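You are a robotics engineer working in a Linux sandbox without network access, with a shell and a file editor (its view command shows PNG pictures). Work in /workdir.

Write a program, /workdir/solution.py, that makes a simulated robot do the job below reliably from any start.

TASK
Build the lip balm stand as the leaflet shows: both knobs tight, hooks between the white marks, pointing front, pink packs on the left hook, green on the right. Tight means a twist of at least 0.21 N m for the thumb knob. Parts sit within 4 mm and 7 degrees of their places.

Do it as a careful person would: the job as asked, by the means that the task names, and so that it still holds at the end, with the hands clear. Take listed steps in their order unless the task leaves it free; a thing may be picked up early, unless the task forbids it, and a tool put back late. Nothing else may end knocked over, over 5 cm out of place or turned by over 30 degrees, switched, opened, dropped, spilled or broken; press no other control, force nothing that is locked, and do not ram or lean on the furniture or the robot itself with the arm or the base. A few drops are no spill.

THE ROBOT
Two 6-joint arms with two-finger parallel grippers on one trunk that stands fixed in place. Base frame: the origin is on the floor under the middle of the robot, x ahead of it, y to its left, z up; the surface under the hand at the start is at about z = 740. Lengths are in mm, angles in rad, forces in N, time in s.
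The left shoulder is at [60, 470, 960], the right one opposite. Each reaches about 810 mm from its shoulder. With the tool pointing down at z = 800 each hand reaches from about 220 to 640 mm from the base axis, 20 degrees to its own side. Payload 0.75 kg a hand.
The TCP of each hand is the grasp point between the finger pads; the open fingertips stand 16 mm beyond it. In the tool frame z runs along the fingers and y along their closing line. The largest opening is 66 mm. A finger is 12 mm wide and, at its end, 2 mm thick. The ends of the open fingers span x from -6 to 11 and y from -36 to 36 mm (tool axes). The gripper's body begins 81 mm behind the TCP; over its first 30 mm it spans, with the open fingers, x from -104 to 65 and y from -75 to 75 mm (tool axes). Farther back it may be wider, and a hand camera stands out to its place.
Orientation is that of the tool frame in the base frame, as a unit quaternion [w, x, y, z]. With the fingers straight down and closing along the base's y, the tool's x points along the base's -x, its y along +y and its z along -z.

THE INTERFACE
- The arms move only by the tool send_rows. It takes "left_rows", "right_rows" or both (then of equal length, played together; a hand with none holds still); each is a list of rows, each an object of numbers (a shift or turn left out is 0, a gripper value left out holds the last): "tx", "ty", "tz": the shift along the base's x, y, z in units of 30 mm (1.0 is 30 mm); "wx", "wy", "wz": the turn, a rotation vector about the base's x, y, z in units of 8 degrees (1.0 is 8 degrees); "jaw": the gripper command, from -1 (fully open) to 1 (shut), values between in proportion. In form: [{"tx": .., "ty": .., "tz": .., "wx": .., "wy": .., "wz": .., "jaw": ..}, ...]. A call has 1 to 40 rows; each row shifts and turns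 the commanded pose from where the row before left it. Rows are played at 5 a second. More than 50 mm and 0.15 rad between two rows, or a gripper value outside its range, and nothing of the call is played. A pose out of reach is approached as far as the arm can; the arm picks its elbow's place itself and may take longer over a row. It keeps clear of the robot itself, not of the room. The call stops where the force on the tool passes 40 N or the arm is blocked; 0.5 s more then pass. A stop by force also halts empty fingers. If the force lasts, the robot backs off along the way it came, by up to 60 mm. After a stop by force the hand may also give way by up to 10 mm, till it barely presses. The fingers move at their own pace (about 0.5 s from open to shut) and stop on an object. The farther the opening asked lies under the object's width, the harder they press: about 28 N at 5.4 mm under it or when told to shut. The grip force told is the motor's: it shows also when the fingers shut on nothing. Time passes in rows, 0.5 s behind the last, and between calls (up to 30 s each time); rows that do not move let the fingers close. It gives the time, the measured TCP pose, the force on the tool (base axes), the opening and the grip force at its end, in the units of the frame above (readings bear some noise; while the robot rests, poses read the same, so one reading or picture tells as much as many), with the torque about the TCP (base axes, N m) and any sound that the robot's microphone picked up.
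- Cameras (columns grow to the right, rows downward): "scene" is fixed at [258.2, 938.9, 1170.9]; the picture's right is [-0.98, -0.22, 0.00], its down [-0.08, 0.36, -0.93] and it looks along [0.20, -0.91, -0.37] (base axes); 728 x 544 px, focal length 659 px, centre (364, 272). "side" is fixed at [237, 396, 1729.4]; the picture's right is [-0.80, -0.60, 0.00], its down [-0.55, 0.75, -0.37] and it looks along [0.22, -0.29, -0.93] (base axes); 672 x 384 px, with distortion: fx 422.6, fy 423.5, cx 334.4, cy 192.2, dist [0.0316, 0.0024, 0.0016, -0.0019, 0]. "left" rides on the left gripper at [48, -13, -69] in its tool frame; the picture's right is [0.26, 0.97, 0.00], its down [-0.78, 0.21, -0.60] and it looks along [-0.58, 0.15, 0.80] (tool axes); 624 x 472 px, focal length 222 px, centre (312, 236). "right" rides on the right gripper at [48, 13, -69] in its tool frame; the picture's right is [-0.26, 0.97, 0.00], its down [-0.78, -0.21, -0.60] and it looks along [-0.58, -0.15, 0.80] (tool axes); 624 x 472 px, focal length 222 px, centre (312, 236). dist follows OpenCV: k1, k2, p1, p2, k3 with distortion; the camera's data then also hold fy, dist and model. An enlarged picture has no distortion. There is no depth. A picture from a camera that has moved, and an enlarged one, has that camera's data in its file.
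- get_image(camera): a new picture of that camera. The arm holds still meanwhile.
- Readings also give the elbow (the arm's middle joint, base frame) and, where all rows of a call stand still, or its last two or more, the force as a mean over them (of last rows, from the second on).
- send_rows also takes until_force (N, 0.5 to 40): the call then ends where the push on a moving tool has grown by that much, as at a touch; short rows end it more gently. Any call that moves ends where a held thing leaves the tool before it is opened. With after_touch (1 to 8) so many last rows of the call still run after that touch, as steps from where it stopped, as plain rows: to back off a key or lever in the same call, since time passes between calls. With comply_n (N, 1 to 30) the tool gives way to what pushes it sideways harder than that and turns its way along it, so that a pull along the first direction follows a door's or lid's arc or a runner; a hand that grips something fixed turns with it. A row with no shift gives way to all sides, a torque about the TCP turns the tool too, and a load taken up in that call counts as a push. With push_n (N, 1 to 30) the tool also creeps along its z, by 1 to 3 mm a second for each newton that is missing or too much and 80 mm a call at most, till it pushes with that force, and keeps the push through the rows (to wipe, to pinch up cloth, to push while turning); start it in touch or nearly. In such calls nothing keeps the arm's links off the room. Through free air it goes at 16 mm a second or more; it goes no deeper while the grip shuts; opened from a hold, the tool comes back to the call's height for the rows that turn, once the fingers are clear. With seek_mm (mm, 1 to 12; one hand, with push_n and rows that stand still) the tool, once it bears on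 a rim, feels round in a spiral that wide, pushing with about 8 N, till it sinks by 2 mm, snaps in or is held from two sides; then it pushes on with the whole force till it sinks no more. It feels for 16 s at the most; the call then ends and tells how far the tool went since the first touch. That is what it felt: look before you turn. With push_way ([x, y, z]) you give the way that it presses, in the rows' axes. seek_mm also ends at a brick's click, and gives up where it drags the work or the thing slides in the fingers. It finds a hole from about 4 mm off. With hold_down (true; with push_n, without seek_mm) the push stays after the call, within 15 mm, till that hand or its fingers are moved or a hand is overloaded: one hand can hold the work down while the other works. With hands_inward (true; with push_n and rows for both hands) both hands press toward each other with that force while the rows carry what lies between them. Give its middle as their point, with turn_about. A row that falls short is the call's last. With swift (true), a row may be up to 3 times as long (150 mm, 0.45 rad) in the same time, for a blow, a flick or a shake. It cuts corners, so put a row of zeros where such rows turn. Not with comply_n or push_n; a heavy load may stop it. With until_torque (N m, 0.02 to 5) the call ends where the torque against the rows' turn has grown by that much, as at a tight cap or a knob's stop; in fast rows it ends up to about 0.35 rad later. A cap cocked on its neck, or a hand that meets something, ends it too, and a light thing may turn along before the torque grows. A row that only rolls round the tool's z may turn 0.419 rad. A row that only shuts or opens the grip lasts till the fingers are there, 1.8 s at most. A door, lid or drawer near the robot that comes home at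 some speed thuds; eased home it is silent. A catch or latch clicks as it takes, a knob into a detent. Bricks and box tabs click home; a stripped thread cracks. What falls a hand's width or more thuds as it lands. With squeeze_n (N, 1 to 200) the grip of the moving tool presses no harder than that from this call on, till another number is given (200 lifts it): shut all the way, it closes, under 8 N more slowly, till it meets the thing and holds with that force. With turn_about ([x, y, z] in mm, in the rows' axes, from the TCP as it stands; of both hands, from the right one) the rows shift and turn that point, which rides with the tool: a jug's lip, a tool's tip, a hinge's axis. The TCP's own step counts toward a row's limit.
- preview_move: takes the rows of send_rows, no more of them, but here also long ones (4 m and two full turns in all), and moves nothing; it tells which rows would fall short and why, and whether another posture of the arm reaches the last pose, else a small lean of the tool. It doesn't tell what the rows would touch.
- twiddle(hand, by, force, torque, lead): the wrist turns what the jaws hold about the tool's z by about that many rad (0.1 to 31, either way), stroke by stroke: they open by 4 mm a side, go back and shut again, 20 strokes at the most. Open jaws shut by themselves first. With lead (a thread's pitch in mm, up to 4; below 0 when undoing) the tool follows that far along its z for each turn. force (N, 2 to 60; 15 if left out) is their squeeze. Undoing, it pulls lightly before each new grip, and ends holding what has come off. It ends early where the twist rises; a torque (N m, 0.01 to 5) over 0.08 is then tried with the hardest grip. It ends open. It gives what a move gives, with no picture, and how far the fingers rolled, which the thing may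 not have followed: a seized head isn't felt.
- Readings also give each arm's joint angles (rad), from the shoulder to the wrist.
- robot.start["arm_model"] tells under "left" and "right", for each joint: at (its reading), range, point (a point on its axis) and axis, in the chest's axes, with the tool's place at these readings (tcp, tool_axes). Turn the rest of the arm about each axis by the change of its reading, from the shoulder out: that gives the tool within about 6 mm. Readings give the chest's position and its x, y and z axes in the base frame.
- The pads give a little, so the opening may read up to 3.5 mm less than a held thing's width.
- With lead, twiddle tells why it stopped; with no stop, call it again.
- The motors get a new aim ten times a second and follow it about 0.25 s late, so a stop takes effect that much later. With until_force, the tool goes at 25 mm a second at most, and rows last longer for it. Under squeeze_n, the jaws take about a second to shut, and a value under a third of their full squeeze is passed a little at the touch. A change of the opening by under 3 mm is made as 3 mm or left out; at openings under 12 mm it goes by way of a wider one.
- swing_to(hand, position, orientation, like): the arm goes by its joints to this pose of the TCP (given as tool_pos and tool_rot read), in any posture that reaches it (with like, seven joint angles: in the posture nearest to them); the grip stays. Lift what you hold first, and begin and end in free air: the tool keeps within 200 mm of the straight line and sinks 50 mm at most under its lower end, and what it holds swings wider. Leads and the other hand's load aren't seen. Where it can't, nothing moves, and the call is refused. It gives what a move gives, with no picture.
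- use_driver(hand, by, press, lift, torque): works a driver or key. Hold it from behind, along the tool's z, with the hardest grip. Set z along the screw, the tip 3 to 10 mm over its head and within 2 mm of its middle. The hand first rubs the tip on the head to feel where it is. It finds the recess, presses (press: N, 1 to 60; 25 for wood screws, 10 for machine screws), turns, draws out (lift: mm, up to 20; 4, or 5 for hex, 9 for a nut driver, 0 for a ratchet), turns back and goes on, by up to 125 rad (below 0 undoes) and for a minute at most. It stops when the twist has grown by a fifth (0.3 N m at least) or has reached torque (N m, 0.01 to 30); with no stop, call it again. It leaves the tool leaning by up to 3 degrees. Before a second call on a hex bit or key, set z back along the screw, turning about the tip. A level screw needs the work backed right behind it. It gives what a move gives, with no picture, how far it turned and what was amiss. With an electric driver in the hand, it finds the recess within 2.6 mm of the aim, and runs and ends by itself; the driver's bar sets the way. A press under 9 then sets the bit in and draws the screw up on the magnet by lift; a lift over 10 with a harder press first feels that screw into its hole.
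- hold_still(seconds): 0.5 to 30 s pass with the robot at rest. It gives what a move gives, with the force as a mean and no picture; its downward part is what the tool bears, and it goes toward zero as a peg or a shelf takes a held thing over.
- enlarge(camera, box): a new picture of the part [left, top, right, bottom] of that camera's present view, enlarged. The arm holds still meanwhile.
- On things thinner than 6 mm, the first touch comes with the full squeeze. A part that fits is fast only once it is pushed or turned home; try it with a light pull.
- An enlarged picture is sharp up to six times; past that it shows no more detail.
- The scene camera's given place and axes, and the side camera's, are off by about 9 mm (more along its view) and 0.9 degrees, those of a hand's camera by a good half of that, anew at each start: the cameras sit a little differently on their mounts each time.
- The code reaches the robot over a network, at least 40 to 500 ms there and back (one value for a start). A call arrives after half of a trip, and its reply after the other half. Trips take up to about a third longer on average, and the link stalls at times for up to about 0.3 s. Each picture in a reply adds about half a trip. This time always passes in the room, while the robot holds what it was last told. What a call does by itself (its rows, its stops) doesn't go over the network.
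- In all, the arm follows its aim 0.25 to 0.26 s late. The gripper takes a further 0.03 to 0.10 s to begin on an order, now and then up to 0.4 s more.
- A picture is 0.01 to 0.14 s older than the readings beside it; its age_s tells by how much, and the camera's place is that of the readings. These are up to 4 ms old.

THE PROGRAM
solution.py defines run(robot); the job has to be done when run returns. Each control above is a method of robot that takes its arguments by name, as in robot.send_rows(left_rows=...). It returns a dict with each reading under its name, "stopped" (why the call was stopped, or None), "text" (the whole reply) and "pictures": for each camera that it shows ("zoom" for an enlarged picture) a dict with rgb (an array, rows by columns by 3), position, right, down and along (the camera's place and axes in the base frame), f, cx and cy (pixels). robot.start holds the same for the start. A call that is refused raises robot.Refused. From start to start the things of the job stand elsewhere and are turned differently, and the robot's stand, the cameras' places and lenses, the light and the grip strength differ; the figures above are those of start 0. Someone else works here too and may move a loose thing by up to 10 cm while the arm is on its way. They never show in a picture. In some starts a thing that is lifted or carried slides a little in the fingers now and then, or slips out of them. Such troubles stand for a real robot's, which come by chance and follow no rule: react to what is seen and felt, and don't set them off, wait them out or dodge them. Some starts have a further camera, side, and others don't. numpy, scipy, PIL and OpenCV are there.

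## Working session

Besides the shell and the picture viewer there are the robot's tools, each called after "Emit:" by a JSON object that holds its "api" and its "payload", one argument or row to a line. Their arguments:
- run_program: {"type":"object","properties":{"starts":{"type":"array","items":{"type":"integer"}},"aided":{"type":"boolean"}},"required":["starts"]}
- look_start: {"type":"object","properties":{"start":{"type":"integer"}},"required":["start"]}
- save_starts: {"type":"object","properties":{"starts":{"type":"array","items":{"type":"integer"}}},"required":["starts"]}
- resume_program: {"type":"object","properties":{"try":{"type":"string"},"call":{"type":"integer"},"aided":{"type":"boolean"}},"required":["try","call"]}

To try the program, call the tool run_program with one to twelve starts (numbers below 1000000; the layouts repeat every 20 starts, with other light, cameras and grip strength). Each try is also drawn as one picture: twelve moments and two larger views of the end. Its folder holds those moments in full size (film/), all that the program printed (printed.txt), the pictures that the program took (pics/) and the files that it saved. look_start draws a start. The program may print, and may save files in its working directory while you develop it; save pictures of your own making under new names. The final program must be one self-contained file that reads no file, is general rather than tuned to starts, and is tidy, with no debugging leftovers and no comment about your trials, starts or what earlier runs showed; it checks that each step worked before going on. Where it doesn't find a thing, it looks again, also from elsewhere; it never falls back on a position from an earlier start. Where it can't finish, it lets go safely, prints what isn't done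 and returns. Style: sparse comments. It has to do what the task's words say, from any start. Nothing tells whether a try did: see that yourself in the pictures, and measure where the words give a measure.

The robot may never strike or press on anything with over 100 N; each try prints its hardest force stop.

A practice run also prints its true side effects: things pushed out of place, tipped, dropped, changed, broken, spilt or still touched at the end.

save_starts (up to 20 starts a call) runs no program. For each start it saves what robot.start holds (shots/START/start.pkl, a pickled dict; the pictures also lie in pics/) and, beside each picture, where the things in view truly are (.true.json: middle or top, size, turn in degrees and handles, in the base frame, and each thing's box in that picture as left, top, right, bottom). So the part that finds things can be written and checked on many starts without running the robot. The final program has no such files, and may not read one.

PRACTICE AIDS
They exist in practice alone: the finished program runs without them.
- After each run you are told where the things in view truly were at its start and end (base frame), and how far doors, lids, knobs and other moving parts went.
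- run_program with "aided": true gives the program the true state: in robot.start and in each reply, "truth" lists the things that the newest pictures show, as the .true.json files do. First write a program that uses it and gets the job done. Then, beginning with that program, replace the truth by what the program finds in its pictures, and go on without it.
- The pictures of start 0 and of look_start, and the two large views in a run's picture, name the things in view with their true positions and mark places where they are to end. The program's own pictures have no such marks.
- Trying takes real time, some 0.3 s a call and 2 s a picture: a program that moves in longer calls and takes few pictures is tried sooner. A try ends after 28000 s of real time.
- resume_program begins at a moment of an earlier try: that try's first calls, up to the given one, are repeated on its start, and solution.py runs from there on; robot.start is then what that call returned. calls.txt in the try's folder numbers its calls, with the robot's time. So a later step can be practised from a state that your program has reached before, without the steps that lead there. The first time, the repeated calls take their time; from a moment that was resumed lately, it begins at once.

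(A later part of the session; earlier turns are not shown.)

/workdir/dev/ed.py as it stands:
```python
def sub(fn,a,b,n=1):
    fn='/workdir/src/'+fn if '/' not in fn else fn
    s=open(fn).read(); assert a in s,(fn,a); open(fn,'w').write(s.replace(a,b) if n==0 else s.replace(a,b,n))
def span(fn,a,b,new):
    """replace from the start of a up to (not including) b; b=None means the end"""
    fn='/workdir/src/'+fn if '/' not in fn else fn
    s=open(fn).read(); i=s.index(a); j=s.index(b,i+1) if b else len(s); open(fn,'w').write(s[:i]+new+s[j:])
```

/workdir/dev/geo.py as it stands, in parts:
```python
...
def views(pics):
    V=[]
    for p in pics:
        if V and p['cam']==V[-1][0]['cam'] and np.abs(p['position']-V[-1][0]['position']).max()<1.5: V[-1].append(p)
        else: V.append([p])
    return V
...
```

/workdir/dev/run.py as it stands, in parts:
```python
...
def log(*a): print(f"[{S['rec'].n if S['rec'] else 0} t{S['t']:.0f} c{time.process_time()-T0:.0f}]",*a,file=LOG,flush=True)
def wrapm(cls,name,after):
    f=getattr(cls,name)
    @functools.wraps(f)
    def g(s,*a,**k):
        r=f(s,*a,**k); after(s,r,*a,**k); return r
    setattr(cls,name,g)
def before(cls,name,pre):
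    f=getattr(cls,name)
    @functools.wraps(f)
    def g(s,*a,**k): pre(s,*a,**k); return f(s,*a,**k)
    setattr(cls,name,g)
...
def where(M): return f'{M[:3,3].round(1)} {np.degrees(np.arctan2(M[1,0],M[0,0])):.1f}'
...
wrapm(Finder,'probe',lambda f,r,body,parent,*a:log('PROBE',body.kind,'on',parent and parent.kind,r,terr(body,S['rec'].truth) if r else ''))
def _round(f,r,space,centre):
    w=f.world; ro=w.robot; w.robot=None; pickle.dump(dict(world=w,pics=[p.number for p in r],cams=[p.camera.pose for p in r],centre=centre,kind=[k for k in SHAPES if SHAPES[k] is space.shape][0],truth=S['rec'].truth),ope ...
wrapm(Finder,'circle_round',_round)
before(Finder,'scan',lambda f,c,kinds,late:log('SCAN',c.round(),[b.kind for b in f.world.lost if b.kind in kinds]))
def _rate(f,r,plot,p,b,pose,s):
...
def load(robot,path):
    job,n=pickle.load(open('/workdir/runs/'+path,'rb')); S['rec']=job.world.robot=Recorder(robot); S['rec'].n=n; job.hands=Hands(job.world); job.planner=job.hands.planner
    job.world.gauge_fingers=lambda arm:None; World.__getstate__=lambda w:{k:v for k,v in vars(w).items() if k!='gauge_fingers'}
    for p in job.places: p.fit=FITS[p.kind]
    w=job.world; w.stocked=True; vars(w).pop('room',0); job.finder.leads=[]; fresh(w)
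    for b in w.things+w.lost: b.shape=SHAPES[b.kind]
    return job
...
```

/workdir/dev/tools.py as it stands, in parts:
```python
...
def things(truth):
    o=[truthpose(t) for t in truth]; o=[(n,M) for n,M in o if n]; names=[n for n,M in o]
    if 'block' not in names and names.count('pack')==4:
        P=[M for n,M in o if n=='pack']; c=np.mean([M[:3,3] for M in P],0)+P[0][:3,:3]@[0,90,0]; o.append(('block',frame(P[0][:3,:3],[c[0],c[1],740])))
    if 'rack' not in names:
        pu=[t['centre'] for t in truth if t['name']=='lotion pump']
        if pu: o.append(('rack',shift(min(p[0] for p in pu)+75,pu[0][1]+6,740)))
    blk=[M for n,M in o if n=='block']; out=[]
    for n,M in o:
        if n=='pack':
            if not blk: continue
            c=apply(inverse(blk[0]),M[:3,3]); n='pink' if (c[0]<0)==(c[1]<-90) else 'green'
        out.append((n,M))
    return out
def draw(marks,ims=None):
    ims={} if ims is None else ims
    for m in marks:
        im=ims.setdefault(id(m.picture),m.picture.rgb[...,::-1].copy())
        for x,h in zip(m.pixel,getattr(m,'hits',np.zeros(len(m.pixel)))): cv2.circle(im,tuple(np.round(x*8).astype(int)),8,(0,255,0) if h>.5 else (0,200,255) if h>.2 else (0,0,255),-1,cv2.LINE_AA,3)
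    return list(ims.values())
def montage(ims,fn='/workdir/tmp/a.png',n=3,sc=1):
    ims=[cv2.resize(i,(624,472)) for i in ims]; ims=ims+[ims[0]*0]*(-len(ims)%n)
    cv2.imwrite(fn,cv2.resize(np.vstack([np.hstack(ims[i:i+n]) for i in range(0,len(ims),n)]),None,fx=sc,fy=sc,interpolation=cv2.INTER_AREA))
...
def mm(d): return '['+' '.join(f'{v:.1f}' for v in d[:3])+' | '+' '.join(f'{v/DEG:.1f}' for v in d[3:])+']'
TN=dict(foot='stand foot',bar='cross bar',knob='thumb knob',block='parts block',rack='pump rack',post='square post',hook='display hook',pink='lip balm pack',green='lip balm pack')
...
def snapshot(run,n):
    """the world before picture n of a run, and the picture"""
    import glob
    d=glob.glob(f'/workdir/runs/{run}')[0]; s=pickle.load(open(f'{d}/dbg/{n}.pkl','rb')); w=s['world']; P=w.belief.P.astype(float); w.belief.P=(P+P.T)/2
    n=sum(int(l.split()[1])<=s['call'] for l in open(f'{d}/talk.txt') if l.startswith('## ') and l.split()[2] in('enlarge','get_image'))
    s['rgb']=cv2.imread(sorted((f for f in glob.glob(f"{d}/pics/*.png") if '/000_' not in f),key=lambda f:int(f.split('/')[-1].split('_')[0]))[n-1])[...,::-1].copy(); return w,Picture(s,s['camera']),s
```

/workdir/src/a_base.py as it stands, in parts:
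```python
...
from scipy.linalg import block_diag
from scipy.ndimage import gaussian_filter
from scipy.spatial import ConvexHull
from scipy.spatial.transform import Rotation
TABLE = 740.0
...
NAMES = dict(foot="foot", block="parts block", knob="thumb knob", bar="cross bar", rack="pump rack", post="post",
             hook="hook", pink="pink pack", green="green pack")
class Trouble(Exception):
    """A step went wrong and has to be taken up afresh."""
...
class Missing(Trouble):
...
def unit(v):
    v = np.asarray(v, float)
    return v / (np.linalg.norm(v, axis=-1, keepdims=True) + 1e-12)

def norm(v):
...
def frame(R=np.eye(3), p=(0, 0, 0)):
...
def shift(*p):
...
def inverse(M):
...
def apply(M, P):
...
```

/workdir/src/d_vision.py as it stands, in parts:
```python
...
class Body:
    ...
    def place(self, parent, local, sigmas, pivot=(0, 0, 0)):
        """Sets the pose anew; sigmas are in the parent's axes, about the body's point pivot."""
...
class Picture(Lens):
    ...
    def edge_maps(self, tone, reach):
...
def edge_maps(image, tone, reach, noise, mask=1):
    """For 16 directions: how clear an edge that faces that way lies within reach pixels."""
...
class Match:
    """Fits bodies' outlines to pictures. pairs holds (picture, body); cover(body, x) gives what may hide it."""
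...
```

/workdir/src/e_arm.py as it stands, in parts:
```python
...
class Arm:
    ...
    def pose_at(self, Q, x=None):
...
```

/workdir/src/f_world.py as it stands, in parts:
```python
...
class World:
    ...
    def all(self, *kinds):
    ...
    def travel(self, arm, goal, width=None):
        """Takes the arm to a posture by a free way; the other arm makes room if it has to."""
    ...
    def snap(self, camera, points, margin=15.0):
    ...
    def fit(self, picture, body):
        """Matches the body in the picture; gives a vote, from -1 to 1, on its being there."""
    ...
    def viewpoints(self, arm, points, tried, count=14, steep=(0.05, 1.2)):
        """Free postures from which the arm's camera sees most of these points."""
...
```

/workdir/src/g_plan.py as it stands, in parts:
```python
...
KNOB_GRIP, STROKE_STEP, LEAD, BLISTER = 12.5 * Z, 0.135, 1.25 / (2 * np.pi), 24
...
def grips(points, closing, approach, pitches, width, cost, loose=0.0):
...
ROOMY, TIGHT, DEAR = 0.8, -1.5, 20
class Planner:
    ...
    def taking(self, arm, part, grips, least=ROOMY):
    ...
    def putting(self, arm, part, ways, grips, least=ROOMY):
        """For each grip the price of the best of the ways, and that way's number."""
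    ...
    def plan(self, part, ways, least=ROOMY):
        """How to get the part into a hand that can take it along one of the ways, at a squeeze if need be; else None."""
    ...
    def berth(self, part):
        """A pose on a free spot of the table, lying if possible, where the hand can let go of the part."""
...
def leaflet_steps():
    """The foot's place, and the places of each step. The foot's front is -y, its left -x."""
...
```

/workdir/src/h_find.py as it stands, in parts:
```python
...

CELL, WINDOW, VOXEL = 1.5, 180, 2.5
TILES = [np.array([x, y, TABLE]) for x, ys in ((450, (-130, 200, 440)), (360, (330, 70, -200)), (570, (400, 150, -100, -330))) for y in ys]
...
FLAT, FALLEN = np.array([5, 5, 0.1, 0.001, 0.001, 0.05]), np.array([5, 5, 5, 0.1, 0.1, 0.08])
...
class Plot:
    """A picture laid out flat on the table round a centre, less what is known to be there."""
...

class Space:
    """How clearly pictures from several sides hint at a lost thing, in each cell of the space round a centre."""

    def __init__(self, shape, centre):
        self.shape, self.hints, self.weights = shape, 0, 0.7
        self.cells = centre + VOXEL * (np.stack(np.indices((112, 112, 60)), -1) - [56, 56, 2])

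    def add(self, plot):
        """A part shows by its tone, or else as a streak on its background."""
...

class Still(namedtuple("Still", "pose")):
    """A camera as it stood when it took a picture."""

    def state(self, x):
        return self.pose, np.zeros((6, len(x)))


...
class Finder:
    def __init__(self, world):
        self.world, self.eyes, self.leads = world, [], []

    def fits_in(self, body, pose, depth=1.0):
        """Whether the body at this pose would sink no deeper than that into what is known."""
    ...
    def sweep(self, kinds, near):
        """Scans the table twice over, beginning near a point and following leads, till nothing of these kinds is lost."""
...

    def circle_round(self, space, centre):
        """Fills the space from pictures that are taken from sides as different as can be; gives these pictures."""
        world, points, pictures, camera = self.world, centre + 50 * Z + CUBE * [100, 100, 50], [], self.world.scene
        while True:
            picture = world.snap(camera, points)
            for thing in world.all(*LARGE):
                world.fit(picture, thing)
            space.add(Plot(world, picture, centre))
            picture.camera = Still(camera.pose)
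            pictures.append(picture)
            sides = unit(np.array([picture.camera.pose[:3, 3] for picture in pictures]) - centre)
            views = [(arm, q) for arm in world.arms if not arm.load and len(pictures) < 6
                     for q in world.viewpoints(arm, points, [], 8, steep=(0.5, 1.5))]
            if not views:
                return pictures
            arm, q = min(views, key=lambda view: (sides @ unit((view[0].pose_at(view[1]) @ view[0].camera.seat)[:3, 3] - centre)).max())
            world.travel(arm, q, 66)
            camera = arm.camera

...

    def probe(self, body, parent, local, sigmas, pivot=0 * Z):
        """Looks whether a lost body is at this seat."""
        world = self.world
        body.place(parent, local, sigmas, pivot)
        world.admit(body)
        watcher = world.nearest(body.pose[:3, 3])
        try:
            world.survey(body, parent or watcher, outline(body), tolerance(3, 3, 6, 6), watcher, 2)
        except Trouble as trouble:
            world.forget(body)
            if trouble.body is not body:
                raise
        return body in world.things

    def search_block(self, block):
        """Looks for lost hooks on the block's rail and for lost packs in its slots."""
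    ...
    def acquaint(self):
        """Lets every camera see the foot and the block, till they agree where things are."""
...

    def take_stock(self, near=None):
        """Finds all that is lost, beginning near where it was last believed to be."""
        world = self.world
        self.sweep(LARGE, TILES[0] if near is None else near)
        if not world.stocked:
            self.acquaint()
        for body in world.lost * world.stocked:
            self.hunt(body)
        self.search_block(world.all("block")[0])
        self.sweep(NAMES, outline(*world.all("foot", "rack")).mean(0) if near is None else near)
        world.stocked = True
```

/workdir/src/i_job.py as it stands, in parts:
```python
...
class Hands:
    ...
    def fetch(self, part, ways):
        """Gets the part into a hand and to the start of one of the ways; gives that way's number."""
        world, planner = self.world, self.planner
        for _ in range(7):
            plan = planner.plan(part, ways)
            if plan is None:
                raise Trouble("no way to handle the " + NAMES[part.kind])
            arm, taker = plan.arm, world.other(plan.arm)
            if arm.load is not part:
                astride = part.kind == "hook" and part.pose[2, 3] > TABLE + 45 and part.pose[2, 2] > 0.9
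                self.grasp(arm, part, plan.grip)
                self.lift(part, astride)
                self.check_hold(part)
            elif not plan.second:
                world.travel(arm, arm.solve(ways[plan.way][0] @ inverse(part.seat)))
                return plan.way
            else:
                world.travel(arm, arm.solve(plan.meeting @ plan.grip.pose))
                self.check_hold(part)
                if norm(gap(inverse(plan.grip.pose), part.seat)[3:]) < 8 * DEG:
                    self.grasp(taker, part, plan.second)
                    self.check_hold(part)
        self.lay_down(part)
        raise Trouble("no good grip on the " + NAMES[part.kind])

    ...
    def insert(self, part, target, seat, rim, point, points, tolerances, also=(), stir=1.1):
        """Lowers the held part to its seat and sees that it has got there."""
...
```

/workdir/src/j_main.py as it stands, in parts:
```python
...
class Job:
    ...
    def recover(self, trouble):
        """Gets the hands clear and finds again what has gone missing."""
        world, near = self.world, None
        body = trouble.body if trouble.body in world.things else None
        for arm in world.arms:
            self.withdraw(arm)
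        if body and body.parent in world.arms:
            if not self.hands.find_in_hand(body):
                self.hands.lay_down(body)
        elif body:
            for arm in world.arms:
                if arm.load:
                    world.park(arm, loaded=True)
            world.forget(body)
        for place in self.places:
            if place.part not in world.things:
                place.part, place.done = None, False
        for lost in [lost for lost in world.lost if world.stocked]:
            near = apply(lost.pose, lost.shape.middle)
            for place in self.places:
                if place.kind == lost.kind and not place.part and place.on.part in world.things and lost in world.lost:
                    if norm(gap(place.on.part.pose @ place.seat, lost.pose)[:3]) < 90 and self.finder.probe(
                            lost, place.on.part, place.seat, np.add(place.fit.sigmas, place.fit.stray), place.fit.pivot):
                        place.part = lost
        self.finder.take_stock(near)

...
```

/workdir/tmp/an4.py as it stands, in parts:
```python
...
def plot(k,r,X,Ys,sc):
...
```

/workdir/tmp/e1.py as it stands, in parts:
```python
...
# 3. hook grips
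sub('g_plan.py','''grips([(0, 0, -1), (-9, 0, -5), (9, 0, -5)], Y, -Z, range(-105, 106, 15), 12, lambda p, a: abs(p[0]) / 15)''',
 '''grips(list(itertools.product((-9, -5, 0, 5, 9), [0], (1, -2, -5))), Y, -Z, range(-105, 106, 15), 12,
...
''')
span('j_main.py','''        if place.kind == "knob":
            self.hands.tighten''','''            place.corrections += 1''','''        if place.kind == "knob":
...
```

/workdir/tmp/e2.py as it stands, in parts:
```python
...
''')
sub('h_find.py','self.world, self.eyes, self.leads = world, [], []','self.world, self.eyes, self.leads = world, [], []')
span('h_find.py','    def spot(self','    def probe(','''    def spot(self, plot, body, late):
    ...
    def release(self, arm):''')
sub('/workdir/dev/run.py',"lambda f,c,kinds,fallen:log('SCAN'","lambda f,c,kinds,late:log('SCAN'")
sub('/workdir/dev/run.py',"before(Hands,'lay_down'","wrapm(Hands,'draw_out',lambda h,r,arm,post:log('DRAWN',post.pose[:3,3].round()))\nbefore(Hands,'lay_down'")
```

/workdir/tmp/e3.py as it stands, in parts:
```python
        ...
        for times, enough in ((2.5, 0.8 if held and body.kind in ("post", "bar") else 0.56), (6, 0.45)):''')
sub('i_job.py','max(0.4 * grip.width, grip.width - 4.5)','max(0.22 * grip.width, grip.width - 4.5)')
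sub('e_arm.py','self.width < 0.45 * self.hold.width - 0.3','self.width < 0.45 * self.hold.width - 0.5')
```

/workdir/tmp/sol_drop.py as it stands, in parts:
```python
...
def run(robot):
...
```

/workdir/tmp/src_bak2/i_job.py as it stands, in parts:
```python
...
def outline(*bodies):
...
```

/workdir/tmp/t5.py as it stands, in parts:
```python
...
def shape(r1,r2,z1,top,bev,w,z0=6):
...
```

View /workdir/tmp/a.png

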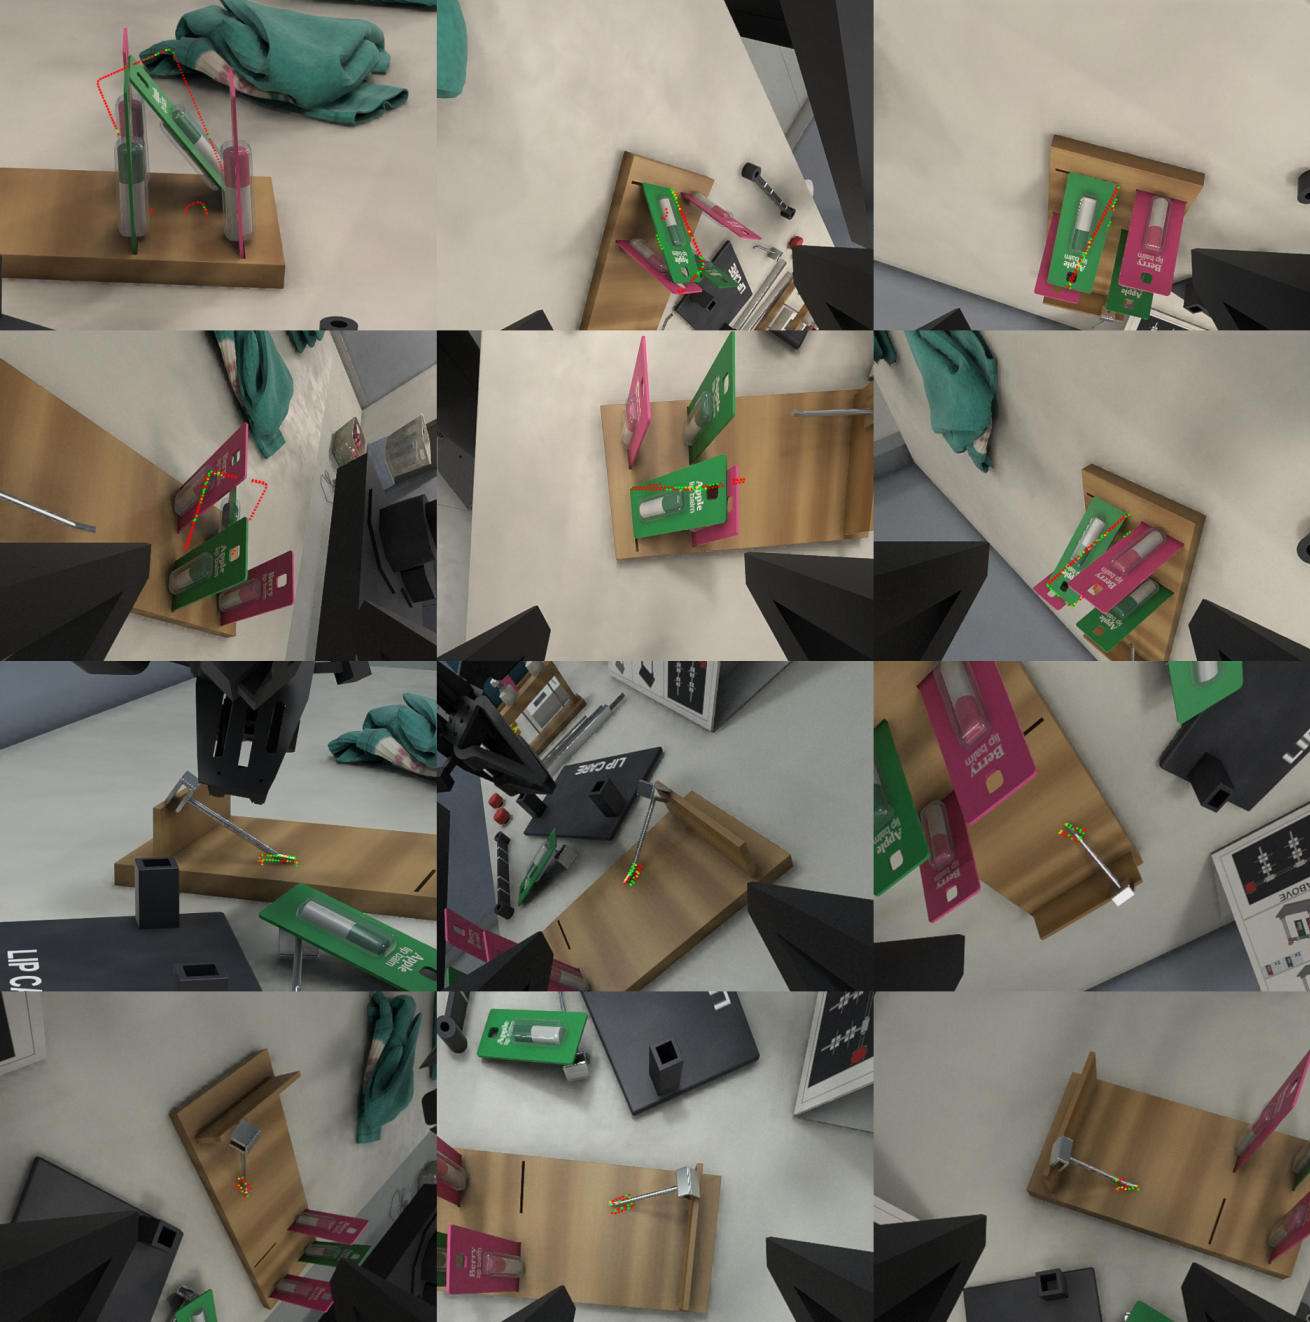

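```bash
cd /workdir && export OMP_NUM_THREADS=1 && cat src/b_shape.py | sed -n 1,133p; cat > tmp/mkhunts.py <<'E'
import sys,glob; sys.path.insert(0,'/workdir/dev')
from tools import *
os.makedirs('/workdir/tmp/hunts',exist_ok=True)
for f in sorted(glob.glob(f'/workdir/runs/{sys.argv[1]}*/hunt_*.pkl')):
    h=pickle.load(open(f,'rb')); run=f.split('/')[-2]; views=[]; T=[]
    for n,C in zip(h['pics'],h['cams']):
        w0,p,s=snapshot(run,n)
        for t in w0.all(*LARGE): w0.fit(p,t)
        p.maps={}; views.append((w0,dict(rgb=s['rgb'],f=s['f'],cx=s['cx'],cy=s['cy']),s['camera'])); T+=[t for t in s['truth'] if t['name']==TN[h['kind']]]
    known=[apply(t.pose,t.shape.middle) for t in h['world'].things if TN[t.kind]==TN[h['kind']]]
    T=[t for t in T if all(norm(k-t['centre'])>16 for k in known)]
    h['views']=views; h['truth']=T[-1:] ; pickle.dump(h,open(f"/workdir/tmp/hunts/{run}_{h['pics'][0]}.pkl",'wb'))
    print(run,h['pics'][0],h['kind'],[(t['centre'],t['tilt']) for t in h['truth']])
E
python3 tmp/mkhunts.py 041 > tmp/hunts.txt; wc -l tmp/hunts.txt; grep -c "\[\]" tmp/hunts.txt
```

```text
from a_base import *

# ---------------------------------------------------------------- outlines

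CREASE, ROUND, PRINT = 0, 1, 2


class Shape:
    """A rigid thing: edges to match, convex solids that hide them and blocks to keep clear of."""

    def __init__(self, tone=None, rough=0.12):
        self.tone, self.rough = tone, rough
        self.edges, self.solids, self.blocks, self.groups, self.piece = [], [], [], 0, 0

    def edge(self, a, b, n1, n2, kind=CREASE, bevel=0.0, weight=1.0, polarity=1, join=False):
        """A crease lies between faces n1 and n2; a printed line lies on n1 with n2 pointing outward."""
        self.groups += not join
        self.edges.append(np.r_[a, b, n1, n2, kind, bevel, weight, polarity, self.groups, self.piece])

    def loop(self, points, normal, rim=True, bevel=0.0, weight=1.0, polarity=1):
        """A closed outline, anticlockwise about normal."""
        points, normal = np.asarray(points, float), np.asarray(normal, float)
        for i, (a, b) in enumerate(zip(points, np.roll(points, -1, 0))):
            out = unit(np.cross(b - a, normal))
            inset = bevel * (out + normal)
            join = norm(b - a) < 6 and i % max(1, len(points) // 6) > 0
            self.edge(a - inset, b - inset, normal, out, CREASE if rim else PRINT, bevel, weight, polarity, join)

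    def hull(self, points):
        self.solids.append(np.unique(ConvexHull(np.asarray(points, float)).equations.round(4), axis=0))

    def block(self, low, high, pose=np.eye(4)):
        low, high = np.array(low, float), np.array(high, float)
        self.blocks.append((pose @ shift((low + high) / 2), (high - low) / 2))

    def box(self, low, high, bevel=0.0, skip=(), weight=1.0, base=1.0, block=True):
        """skip names the faces (1, 2, 3 for x, y, z, with sign) whose edges don't show."""
        low, high, eye = np.array(low, float), np.array(high, float), np.eye(3)
        self.piece += 1
        for k, si, sj in itertools.product(range(3), (-1, 1), (-1, 1)):
            i, j = (k + 1) % 3, (k + 2) % 3
            faces = (si * (i + 1), sj * (j + 1))
            if weight and not set(faces) & set(skip):
                a, b = low + bevel, high - bevel
                a[i] = b[i] = b[i] if si > 0 else a[i]
                a[j] = b[j] = b[j] if sj > 0 else a[j]
                self.edge(a, b, si * eye[i], sj * eye[j], CREASE, bevel, weight * (base if -3 in faces else 1))
        self.solids.append(np.r_[np.c_[eye, bevel / 2 - high], np.c_[-eye, low + bevel / 2]])
        if block:
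            self.block(low, high)

    def rod(self, a, b, radius, ends=(1, 1), bevel=0.0, weight=1.0, sides=24):
        a, b = np.array(a, float), np.array(b, float)
        pose = facing(b - a, Y if abs(unit(b - a)[0]) > 0.9 else X, a)
        axis, length = pose[:3, 2], norm(b - a)
        self.piece += 1
        for side in (-1, 1):
            self.edge(a + bevel * axis, b - bevel * axis, 0 * X, side * X, ROUND, radius, weight)
        for end, z, sense in zip(ends, (0, length), (-1, 1)):
            if end:
                rim = apply(pose, circle(radius, sides) + z * Z)[::sense]
                self.loop(rim, sense * axis, True, bevel, weight * end)
        normals = unit(circle(1, 12)) @ pose[:3, :3].T
        caps = [np.r_[axis, bevel / 2 - axis @ b], np.r_[-axis, bevel / 2 + axis @ a]]
        self.solids.append(np.r_[np.c_[normals, bevel * 0.4 - radius * 0.95 - normals @ a], caps])
        self.block([-radius, -radius, 0], [radius, radius, length], pose)

    def finish(self):
        self.edges = np.reshape(self.edges, (-1, 18))
        balls = []
        for pose, half in self.blocks:
            r = max(half.min() * 1.15, 2.5)
            steps = [np.linspace(r - h, h - r, int(h / max(0.8 * r, 6)) + 2) if h > 1.3 * r else [0] for h in half]
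            balls += [np.r_[apply(pose, p), r] for p in itertools.product(*steps)]
        self.balls = np.array(balls)
        self.corners = np.concatenate([apply(pose, CUBE * half) for pose, half in self.blocks])
        self.middle = (self.corners.min(0) + self.corners.max(0)) / 2
        return self

    def lines(self, eye):
        """The edges as seen from eye: their ends, outward directions, visibility and polarity."""
        E = self.edges
        a, b, n1, n2, kind, bevel = E[:, 0:3], E[:, 3:6], E[:, 6:9], E[:, 9:12], E[:, 12], E[:, 13:14]
        along, view = unit(b - a), eye - (a + b) / 2
        view -= along * (view * along).sum(1)[:, None]
        distance = norm(view)[:, None] + 1e-9
        view /= distance
        f1, f2 = (n1 * view).sum(1), (n2 * view).sum(1)
        curved, printed = kind == ROUND, kind == PRINT
        out = np.cross(along, view)
        sense = (out * np.where(printed[:, None], n2, n1 + n2)).sum(1)
        out *= np.where(curved, n2[:, 0], np.where(sense >= 0, 1, -1))[:, None]
        outline = curved | ((f1 > 0) != (f2 > 0)) & ~printed
        visible = curved | np.where(printed, f1 > 0.1, (f1 > 0) | (f2 > 0))
        offset = bevel * np.where(outline[:, None], out + view * bevel / distance, unit(n1 + n2))
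        return a + offset, b + offset, out, visible, E[:, 15] * (outline | printed)


CUBE = np.array(list(itertools.product((-1, 1), repeat=3)), float)


def circle(radius, sides=24):
    a = np.arange(sides) * 2 * np.pi / sides
    return radius * (1 + (np.pi / sides) ** 2 / 3) * np.c_[np.cos(a), np.sin(a), 0 * a]


def oblong(x, y, corner=0.0):
    """A rectangle of these half sizes with rounded corners."""
    points = []
    for k, (sx, sy) in enumerate([(1, 1), (-1, 1), (-1, -1), (1, -1)]):
        for a in np.linspace(k, k + 1, 4 if corner else 1) * np.pi / 2:
            points.append([sx * (x - corner) + corner * np.cos(a), sy * (y - corner) + corner * np.sin(a), 0])
    return np.array(points)


def carried(solids, M):
    back = inverse(M)
    return [planes @ back for planes in solids]


def hidden(points, eye, solids, margin=0.0):
    """Which points can't be seen from eye for the solids; the camera's own housing doesn't count."""
    if not len(solids) or not len(points):
        return np.zeros(len(points), bool)
    planes = np.concatenate(solids)
    starts = np.cumsum([0] + [len(s) for s in solids[:-1]])
    rays = eye - points
    slope = rays @ planes[:, :3].T
    slope[np.abs(slope) < 1e-9] = 1e-9
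    t = (margin - points @ planes[:, :3].T - planes[:, 3]) / slope
    enter = np.maximum.reduceat(np.where(slope < 0, t, 0), starts, 1)
    leave = np.minimum.reduceat(np.where(slope > 0, t, 1), starts, 1)
    return (np.minimum(leave, 1 - 20 / norm(rays)[:, None]) - np.maximum(enter, 0)).max(1) * norm(rays) > 0.6
33 tmp/hunts.txt
0
```

```bash
cd /workdir && export OMP_NUM_THREADS=1 && cp -r src tmp/src_bak6 && python3 - <<'E'
import sys; sys.path.insert(0,'dev')
from ed import *
span('h_find.py','class Space:','class Still(','''class Clues:
    """The edges in a plot's picture that known things don't account for, at about a pixel to the mm."""

    def __init__(self, plot, tone):
        picture, self.maps = plot.picture, {}
        self.back = inverse(picture.camera.pose).astype(np.float32)
        scale = min(1, apply(self.back, plot.centre)[2] / picture.f)
        image, mask = (cv2.resize(layer, None, fx=scale, fy=scale, interpolation=cv2.INTER_AREA)
                       for layer in (picture.log, plot.open * plot.unlike[tone]))
        self.f, self.centre = np.float32(picture.f * scale), (picture.centre + 0.5).astype(np.float32) * scale + 1
        for reach in REACHES:
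            maps = edge_maps(image, tone, reach, 2 * picture.grain * scale, mask)
            self.maps[reach] = np.pad(np.maximum(maps[:8], maps[8:]), ((0, 0), (1, 1), (1, 1)))

    def strength(self, points, tangents, reach):
        """How clearly an edge runs through each point along its tangent; coordinates come first."""
        maps, turn = self.maps[reach], self.back[:3, :3]
        (x, y, z), (dx, dy, dz) = turn @ points + self.back[:3, 3:], turn @ tangents
        x, y = x / z, y / z
        way = (np.arctan2(dy - y * dz, dx - x * dz) * np.float32(8 / np.pi) + 12.5).astype(np.int32) % 8
        u, v = (np.clip(w * self.f + c, 0, n - 1).astype(np.int32) for w, c, n in zip((x, y), self.centre, maps.shape[:0:-1]))
        return maps[way, v, u]


def climb(shape, clues, centre, random, count=14, n=30000):
    """The poses round centre in which the shape's edges fit the clues best, found by climbing from many random ones."""
    a, b, kinds, weights = np.split(shape.edges[:, :6], 2, 1) + [shape.edges[:, 12], shape.edges[:, 14]]
    lengths = norm(b - a) * weights * (1 + 2 * (kinds == ROUND))
    at = np.interp(np.linspace(1, lengths.sum() - 1, 41), np.r_[0, np.cumsum(lengths)], np.arange(len(a) + 1))
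    k = at.astype(int)
    marks = np.array([a[k] + (b - a)[k] * (at[:, None] % 1) - shape.middle, unit(b - a)[k]], np.float32)

    def strength(points, tangents, reach):
        return sum(clue.strength(*(v.reshape(3, -1).astype(np.float32) for v in (points, tangents)), reach) for clue in clues)

    def scores(turns, places, reach):
        points, tangents = turns.as_matrix().swapaxes(0, 1).astype(np.float32) @ marks.swapaxes(1, 2)[:, None]
        return strength(points + places.T[..., None], tangents, reach).reshape(len(places), -1).mean(1)

    # Each pose begins with one of its marks on a piece of an edge in space.
    points, tangents = centre + random.uniform([-140, -140, 0], [140, 140, 140], (50 * n, 3)), unit(random.normal(size=(50 * n, 3)))
    seeds = np.resize(np.argsort(-strength(points.T, tangents.T, REACHES[1]))[:n // 20], n)
    anchors, ways = marks[:, random.integers(len(k), size=n)]
    turns = Rotation.from_rotvec(tangents[seeds] * random.uniform(0, 2 * np.pi, (n, 1)))
    turns = turns * Rotation.from_rotvec(np.pi * unit(ways + tangents[seeds]))
    places, levers = points[seeds] - turns.apply(anchors), norm(marks[0, :, None] * (1 - np.eye(3))).max(0) + 5
    for reach in REACHES:
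        best = scores(turns, places, reach)
        for step in np.geomspace(1.2, 0.4, 25) * reach:
            kept = np.argsort(-best)[:max(600, len(best) * 3 // 4)]
            turns, places, best, shakes = turns[kept], places[kept], best[kept], random.normal(0, step, (2, len(kept), 3))
            tried = turns * Rotation.from_rotvec(shakes[0] / levers), places + shakes[1] / 2
            new = scores(*tried, reach)
            better, best = (new > best)[:, None], np.maximum(new, best)
            turns, places = Rotation.from_quat(np.where(better, tried[0].as_quat(), turns.as_quat())), np.where(better, tried[1], places)
    poses = []
    for k in np.argsort(-best):
        pose = frame(turns[k].as_matrix(), places[k]) @ shift(-shape.middle)
        if len(poses) < count and all(norm(apply(pose - other, shape.corners)).max() > 9 for other in poses):
            poses.append(pose)
    return poses


''')
sub('h_find.py','CELL, WINDOW, VOXEL = 1.5, 180, 2.5','CELL, WINDOW, REACHES = 1.5, 180, (6, 3, 2)')
E
cat > tmp/hunt2.py <<'E'
import sys,glob; sys.path.insert(0,'/workdir/dev')
from tools import *
from multiprocessing import Pool
def one(f):
    h=pickle.load(open(f,'rb')); w=h['world']; b=[b for b in w.lost if b.kind==h['kind']][0]; pics=[]; clues=[]; t0=time.time()
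    for (w0,d,cam),C in zip(h['views'],h['cams']):
        p=Picture(d,cam); clues.append(Clues(Plot(w0,p,h['centre']),b.shape.tone)); p.camera=Still(C); pics.append(p)
    G=climb(b.shape,clues,h['centre'],w.random); t1=time.time(); R=[]; T=np.array(h['truth'][0]['centre'])
    for i,pose in enumerate(G):
        b.place(None,pose,FALLEN,b.shape.middle); m=Match(w.belief,[(p,b) for p in pics],w.cover).run(2); M=b.state(m.x)[0]
        R.append((m.quality*Finder(w).fits_in(b,M,8.5),i,norm(apply(M,b.shape.middle)-T),m.count,m))
    R.sort(key=lambda r:-r[0])
    if len(sys.argv)>1 and R[0][4].marks:
        ims={id(p):p.rgb[...,::-1].copy() for p in pics}; draw(R[0][4].marks,ims); montage(list(ims.values()),'/workdir/tmp/a.png',sc=0.7)
    return R[0][0]>.35 and R[0][2]<13,f"{f.split('/')[-1][4:-4]:11} {b.kind:5} tilt{h['truth'][0]['tilt']:4} z{T[2]:.0f} t{t1-t0:.0f}+{time.time()-t1:.0f} "+' '.join(f'q{q:.2f}#{i}e{e:.0f}n{n}' for q,i,e,n,m in R[:3])
if __name__=='__main__':
    r=Pool(2).map(one,sorted(glob.glob(f"/workdir/tmp/hunts/*{sys.argv[1] if len(sys.argv)>1 else ''}.pkl")),1)
    for ok,s in r: print('  ' if ok else 'XX',s)
    print(sum(ok for ok,s in r),'of',len(r))
E
python3 tmp/hunt2.py
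```

```text
   start2_102  hook  tilt   9 z745 t4+3 q0.55#0e5n533 q0.53#4e5n521 q0.48#7e6n530
   start2_122  green tilt  90 z765 t5+4 q0.76#11e5n1003 q0.76#6e5n1003 q0.76#10e5n1003
   start2_52   pink  tilt  40 z799 t4+4 q0.68#10e4n677 q0.68#7e4n675 q0.68#8e4n676
   start2_66   pink  tilt  90 z749 t4+4 q0.60#1e5n810 q0.60#13e5n810 q0.60#6e5n810
   start2_75   hook  tilt   9 z761 t4+3 q0.53#5e3n575 q0.52#0e3n569 q0.51#9e4n547
   start3_109  hook  tilt   9 z761 t5+3 q0.54#0e3n548 q0.52#2e3n559 q0.50#9e4n411
   start3_121  hook  tilt  90 z764 t4+3 q0.55#5e2n623 q0.54#1e2n625 q0.54#0e2n623
   start3_135  hook  tilt  90 z748 t4+3 q0.47#1e2n422 q0.47#2e2n433 q0.47#9e2n427
   start3_165  pink  tilt  90 z759 t4+3 q0.48#8e3n815 q0.48#1e3n804 q0.48#7e3n815
   start3_180  pink  tilt  90 z750 t4+3 q0.69#6e1n598 q0.69#0e1n598 q0.69#3e1n598
   start3_49   hook  tilt   9 z761 t4+3 q0.56#1e4n510 q0.56#13e4n584 q0.56#3e4n589
   start3_65   hook  tilt   9 z745 t4+3 q0.56#0e4n615 q0.51#8e4n604 q0.50#5e4n617
   start3_85   green tilt   6 z801 t4+3 q0.53#11e2n660 q0.53#13e2n661 q0.53#0e2n661
   start3_95   green tilt  90 z749 t4+3 q0.75#8e2n632 q0.74#6e2n632 q0.74#11e2n632
   start5_114  green tilt  40 z799 t4+3 q0.50#0e3n691 q0.50#5e3n695 q0.49#10e4n705
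   start5_128  green tilt  90 z749 t5+3 q0.77#8e4n754 q0.77#3e4n754 q0.77#11e4n754
   start5_138  hook  tilt  90 z789 t3+3 q0.57#9e3n696 q0.57#0e3n696 q0.57#4e3n697
   start5_151  hook  tilt  16 z764 t3+3 q0.58#8e2n579 q0.58#0e2n583 q0.58#10e2n583
   start5_55   pink  tilt  40 z799 t4+4 q0.64#1e3n740 q0.63#0e3n748 q0.63#7e3n755
   start5_70   pink  tilt  90 z749 t5+4 q0.72#6e4n819 q0.72#9e4n819 q0.72#1e4n819
   start5_79   hook  tilt  35 z778 t4+3 q0.54#2e3n640 q0.53#0e3n645 q0.49#5e5n651
   start5_93   hook  tilt  90 z748 t4+3 q0.59#7e3n656 q0.59#13e3n653 q0.58#6e3n655
   start6_49   hook  tilt  35 z778 t4+3 q0.55#0e4n638 q0.55#5e4n651 q0.54#2e4n647
   start6_69   hook  tilt  90 z748 t4+3 q0.57#3e3n614 q0.57#5e3n611 q0.56#0e2n615
   start6_86   green tilt  41 z800 t5+3 q0.67#2e2n612 q0.66#1e2n612 q0.66#12e2n612
   start7_45   pink  tilt  40 z800 t4+4 q0.69#9e3n752 q0.69#10e3n752 q0.69#5e3n753
   start7_55   pink  tilt  90 z749 t4+4 q0.76#4e4n816 q0.76#11e4n818 q0.76#1e4n814
   start7_64   hook  tilt   9 z761 t4+3 q0.57#0e3n544 q0.56#3e3n547 q0.53#5e3n560
   start9_102  green tilt 107 z760 t4+4 q0.74#5e5n929 q0.74#12e5n929 q0.74#11e5n929
XX start9_112  hook  tilt 180 z751 t4+3 q0.57#0e206n593 q0.57#3e205n606 q0.42#10e205n573
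   start9_57   hook  tilt  35 z778 t4+3 q0.53#2e6n646 q0.53#0e6n638 q0.52#8e6n648
   start9_72   hook  tilt  90 z748 t4+3 q0.56#2e6n635 q0.55#0e6n638 q0.55#1e7n636
   start9_88   green tilt  26 z807 t5+3 q0.67#6e5n659 q0.67#3e5n661 q0.67#1e5n660
32 of 33
```

```bash
cd /workdir && export OMP_NUM_THREADS=1 && python3 - <<'E'
import sys; sys.path.insert(0,'dev')
from ed import *
span('h_find.py','    def circle_round(','    def probe(','''    def circle_round(self, centre):
        """Plots of pictures that are taken from sides as different as can be."""
        world, points, plots, camera = self.world, centre + 50 * Z + CUBE * [100, 100, 50], [], self.world.scene
        while True:
            picture = world.snap(camera, points)
            for thing in world.all(*LARGE):
                world.fit(picture, thing)
            plots.append(Plot(world, picture, centre))
            picture.camera = Still(camera.pose)
            sides = unit(np.array([plot.picture.camera.pose[:3, 3] for plot in plots]) - centre)
            views = [(arm, q) for arm in world.arms if not arm.load and len(plots) < 6
                     for q in world.viewpoints(arm, points, [], 8, steep=(0.5, 1.5))]
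            if not views:
                return plots
            arm, q = min(views, key=lambda view: (sides @ unit((view[0].pose_at(view[1]) @ view[0].camera.seat)[:3, 3] - centre)).max())
            world.travel(arm, q, 66)
            camera = arm.camera

    def hunt(self, body, centre):
        """Looks for a lost part round a point of the table, however it may lean or lie."""
        world, middle, plots, found = self.world, body.shape.middle, self.circle_round(centre), []
        for pose in climb(body.shape, [Clues(plot, body.shape.tone) for plot in plots], centre, world.random):
            body.place(None, pose, FALLEN, middle)
            match = Match(world.belief, [(plot.picture, body) for plot in plots], world.cover).run(2)
            found.append((match.quality * self.fits_in(body, body.state(match.x)[0], 8.5), body.state(match.x)[0]))
        quality, pose = max(found, key=lambda entry: entry[0])
        if quality > 0.38:
            self.probe(body, None, pose, FALLEN / 3.5, middle)

''')
span('h_find.py','    def take_stock(',None,'''    def take_stock(self):
        """Finds all that is lost, beginning where it was last believed to be; what was off the table may have fallen."""
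        world, again = self.world, bool(self.last)
        for body in world.lost * world.stocked:
            self.last.setdefault(body, apply(body.pose, body.shape.middle))
        self.sweep(LARGE, next(iter(self.last.values()), TILES[0]))
        if not world.stocked:
            self.acquaint()
        for body, point in self.last.items():
            if body in world.lost and (again or point[2] > TABLE + 14):
                self.hunt(body, point * [1, 1, 0] + TABLE * Z)
        self.search_block(world.all("block")[0])
        self.sweep(NAMES, next(iter(self.last.values()), outline(*world.all("foot", "rack")).mean(0)))
        world.stocked, self.last = True, {}
''')
sub('h_find.py','self.world, self.eyes, self.leads = world, [], []','self.world, self.eyes, self.leads, self.last = world, [], [], {}')
sub('j_main.py','''        world, near = self.world, None
''','''        world = self.world
''')
sub('j_main.py','''        for lost in [lost for lost in world.lost if world.stocked]:
            near = apply(lost.pose, lost.shape.middle)
''','''        for lost in world.lost * world.stocked:
''')
sub('j_main.py','self.finder.take_stock(near)','self.finder.take_stock()')
sub('a_base.py','from scipy.ndimage import gaussian_filter\n','')
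sub('i_job.py','raise Trouble("no way to handle the " + NAMES[part.kind])','raise Missing(part, "can\'t be got at")')
sub('g_plan.py','''        return out
    points = [(s * x''','''        shallow = [grip._replace(pose=grip.pose @ shift(-2.5 * Z), entry=grip.pose @ shift(-2.5 * Z), cost=grip.cost + 4, loose=np.inf)
                   for grip in out if grip.width == 4]
        return out + shallow
    points = [(s * x''')
sub('g_plan.py','''    for side in (-1, 1):
        out += grips([(0, side * 8, z) for z in (35, 55)], X, -side * Y, range(-45, 46, 15), BLISTER, lambda p, a: 6 + a / 60, 4)
''','''    for side, pitch in itertools.product((-1, 1), range(-60, 61, 15)):
        points = [(0, side * (8 + min(abs(pitch) / 12, 2.6)), z) for z in (35, 55)]
        out += grips(points, X, -side * Y, [pitch], BLISTER, lambda p, a: 6 + a / 20, 4)
''')
span('/workdir/dev/run.py','def _round(','before(Finder,\'scan\'','''def _round(f,r,centre):
    w=f.world; ro=w.robot; w.robot=None; r=[p.picture for p in r]; pickle.dump(dict(world=w,pics=[p.number for p in r],cams=[p.camera.pose for p in r],centre=centre,kind=S['hunted'],truth=S['rec'].truth),open(f'hunt_{r[0].number}.pkl','wb')); w.robot=ro; log('HUNT',[p.number for p in r])
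wrapm(Finder,'circle_round',_round); before(Finder,'hunt',lambda f,b,c:S.update(hunted=b.kind))
''')
sub('/workdir/dev/run.py','job.finder.leads=[];','job.finder.leads=[]; job.finder.last={};')
E
head -14 src/a_base.py; grep -n "class Trouble" -A14 src/*.py | cut -c1-150; cat > tmp/t11.py <<'E'
import sys; sys.path.insert(0,'/workdir/dev')
from tools import *
for run,n,kind in (('041_start2',128,'green'),('041_start7',70,'hook')):
    w,p,s=snapshot(run,n); b=w.things[-1]
    pl=Planner(w); g=pl.grips[kind]; base,steps=leaflet_steps(); place=[p for p in sum(steps,[]) if p.kind==kind][0]; ways=place.ways(w.all('foot')[0].pose)
    print(len(g.cost),(g.width==24).sum())
    for least in (ROOMY,TIGHT):
        for arm in w.arms:
            t=pl.taking(arm,b,g,least); pu=pl.putting(arm,b,ways,g,least)[0]
            print(least,arm.hand,np.isfinite(t).sum(),np.isfinite(pu).sum())
    t=time.time(); print(pl.plan(b,ways) is not None,time.time()-t)
E
python3 tmp/t11.py
```

```text
"""Builds the lip balm stand: posts, cross bar, knobs, hooks and packs, in the leaflet's order.

One Kalman filter holds the arms' errors, the cameras' mounts and the parts' poses, and is fed by
matching the parts' edges in the pictures. One hand works while the other one watches.
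Lengths are in mm and angles in rad; a pose is a 4 x 4 matrix in the base frame.
"""
import itertools

import cv2
import numpy as np
from scipy.linalg import block_diag
from scipy.spatial import ConvexHull
from scipy.spatial.transform import Rotation

src/a_base.py:23:class Trouble(Exception):
src/a_base.py-24-    """A step went wrong and has to be taken up afresh."""
src/a_base.py-25-    body = None
src/a_base.py-26-
src/a_base.py-27-
src/a_base.py-28-class Missing(Trouble):
src/a_base.py-29-    def __init__(self, body, how="isn't where it should be"):
src/a_base.py-30-        super().__init__("the %s %s" % (NAMES[body.kind], how))
src/a_base.py-31-        self.body = body
src/a_base.py-32-
src/a_base.py-33-
src/a_base.py-34-# ---------------------------------------------------------------- geometry
src/a_base.py-35-
src/a_base.py-36-def unit(v):
src/a_base.py-37-    v = np.asarray(v, float)
288 72
0.8 left 0 98
0.8 right 0 0
-1.5 left 1 101
-1.5 right 2 0
True 0.20467591285705566
2668 0
0.8 left 0 227
0.8 right 0 0
-1.5 left 2 248
-1.5 right 4 0
True 0.8769526481628418
```

```bash
cd /workdir && export OMP_NUM_THREADS=1 && cat tmp/t9.py && python3 tmp/t9.py 2>&1 | tail; cat src/c_parts.py | sed -n 1,51p
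```

```text
import sys; sys.path.insert(0,'/workdir/dev')
from tools import *
w,p,s=snapshot('039_start9',59); P=Planner(w); h=[b for b in w.all('hook') if b.parent in w.arms][0]; foot=w.all('foot')[0]
place=leaflet_steps()[1][3][0]; ways=place.ways(foot.pose); g=P.grips['hook']
print(apply(inverse(h.seat),PAD),inverse(h.seat)[:3,1:3].T)
for least in (ROOMY,TIGHT):
    for arm in w.arms:
        c=P.putting(arm,h,ways,g,least)[0]; k=np.flatnonzero(np.isfinite(c)); print(arm.hand,len(k),np.unique(apply(g.pose[k],PAD)[:,1].round()),c.min())
r=P.plan(h,ways); print(r and (r.cost,apply(r.second.pose,PAD)))
w,p,s=snapshot('039_start0',int(sys.argv[1])); P=Planner(w); k=[a.load for a in w.arms if a.load][0]; t=time.time(); print(k.kind,P.berth(k),time.time()-t)
left 182 [-24.   0.] 0.3145422514669602
right 0 [] inf
left 197 [-24.   0.] 0.2941637190426313
right 0 [] inf
(np.float64(12.508514611653716), array([  0.  , -68.  ,  -6.42]))
Traceback (most recent call last):
  File "/workdir/tmp/t9.py", line 10, in <module>
    w,p,s=snapshot('039_start0',int(sys.argv[1])); P=Planner(w); k=[a.load for a in w.arms if a.load][0]; t=time.time(); print(k.kind,P.berth(k),time.time()-t)
                                    ~~~~~~~~^^^
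IndexError: list index out of range
from b_shape import *

# ---------------------------------------------------------------- the parts

# In the foot's frame the front is -y and the left is -x.
SOCKET_X, STAND_Y, FLOOR_Z, SHOULDER_Z, BAR_Z, HOOK_X = 98.0, 30.0, 12.0, 202.3, 222.55, 42.0
ROD_ROOT, ROD_KNEE, ROD_TIP = np.array([[0, -6.3, -10.1], [0, -78.4, -5.8], [0, -89.7, -0.2]])
HOLE = np.array([0, 0, 102.1])
PACKS, LARGE = ("pink", "green"), ("foot", "block", "rack")


def foot_shape():
    s = Shape("dark", 0.18)
    s.box([-116, -75, 0], [116, 75, 10], 3.4, base=0.3)
    for x in (-SOCKET_X, SOCKET_X):
        s.box([x - 12.64, STAND_Y - 12.64, 10], [x + 12.64, STAND_Y + 12.64, 48], 1.5, skip=(-3,))
        s.loop(oblong(8.17, 8.17) + [x, STAND_Y, 48], Z, rim=False)
    return s.finish()


def bar_shape():
    s = Shape("dark")
    s.box([-88.1, -2.95, 0.2], [88.1, 2.95, 20], 0.5, skip=(1, -1))
    for x in (-SOCKET_X, SOCKET_X):
        s.rod([x, 0, 0], [x, 0, 20], 10.36)
        s.loop(circle(4.45, 16) + [x, 0, 20], Z, rim=False)
        s.loop(circle(4.45, 16)[::-1] + [x, 0, 0], -Z, rim=False)
    s.piece += 1
    for mark, side in itertools.product((-57, -27, 27, 57), (-1, 1)):
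        x = mark + side * 1.29
        s.edge([x, -2.35, 20], [x, 2.35, 20], Z, side * X, PRINT, polarity=-1)
        for y in (-1, 1):
            s.edge([x, y * 2.95, 1.2], [x, y * 2.95, 19], y * Y, side * X, PRINT, polarity=-1)
    return s.finish()


def post_shape():
    s = Shape(rough=0.2)
    s.box([-8, -8, 0], [8, 8, 190.3], 1.42)
    s.rod(190.3 * Z, 224 * Z, 3.72, (0, 1), 0.5, sides=12)
    return s.finish()


def knob_shape():
    s = Shape("red", 0.25)
    s.rod(6 * Z, 17 * Z, 15.6, (1, 0.3))
    s.rod(17 * Z, 21 * Z, 14.75, (0, 1), 0.3)
    s.rod(0 * Z, 6 * Z, 9.1, (1, 0))
    return s.finish()
```

```bash
cd /workdir && export OMP_NUM_THREADS=1 && tail -12 runs/039_start0/log.txt | cut -c1-170; cat > tmp/t12.py <<'E'
import sys,glob; sys.path.insert(0,'/workdir/dev')
from tools import *
for run in ('039_start0','039_start1'):
    ns=sorted(int(f.split('/')[-1][:-4]) for f in glob.glob(f'/workdir/runs/{run}/dbg/*.pkl'))
    w,p,s=snapshot(run,ns[-1]); P=Planner(w); L=[a.load for a in w.arms if a.load]
    if not L: print('none'); continue
    k=L[0]; G=inverse(k.seat); print(k.kind,k.parent.hand,k.parent.width,apply(G,PAD),G[:3,2],G[:3,1]); t=time.time(); r=P.berth(k); print(r,time.time()-t)
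E
python3 tmp/t12.py
```

```text
[425 t741 c89]  settle left [0.6 -0.3 0.3 | -0.2 -0.2 -0.0]
[426 t743 c89]  grip left 0 -> 30.4
[427 t744 c89]  grip right 41.7 -> 41.7
[429 t746 c89]   pic166 left x2.7 knob q0.86 n257 z0.5 d[0.1 0.0 0.4 | 0.3 0.4 -0.4]
[429 t746 c89]  survey knob sigma [0.1 0.5 0.2 | 0.8 0.9 1.1] abs[-4.   3.9 -0.2]
[429 t746 c89] plan knob 0.4 left at[ 0.  0. 10.] z[-1. -0.  0.] y[ 0. -1.  0.]
[431 t757 c89]  travel left [ 588.  143. 1023.] err [-0.7 -0.9 -0.4 | -0.2 0.1 -0.1]
[431 t757 c89] GOT knob
[431 t757 c89] LAYDOWN knob
[431 t757 c89] TROUBLE laid | 
[432 t757 c89] SCORE post [ 7.2 -219.1 8. ]y89t90 [ -9.3 -148.9 8. ]y98t90 | bar [163.6 51.2 10. ]y99t0 | knob [ 192.8 -189.4 10. ]y-114t0 [-97. 31.6 280. ]y8t0 | hook [ 
[432 t757 c89] END
knob left 30.4 [ 0.11 -0.    9.81] [-1.  0.  0.] [-0. -1.  0.]
None 0.3977689743041992
none
```

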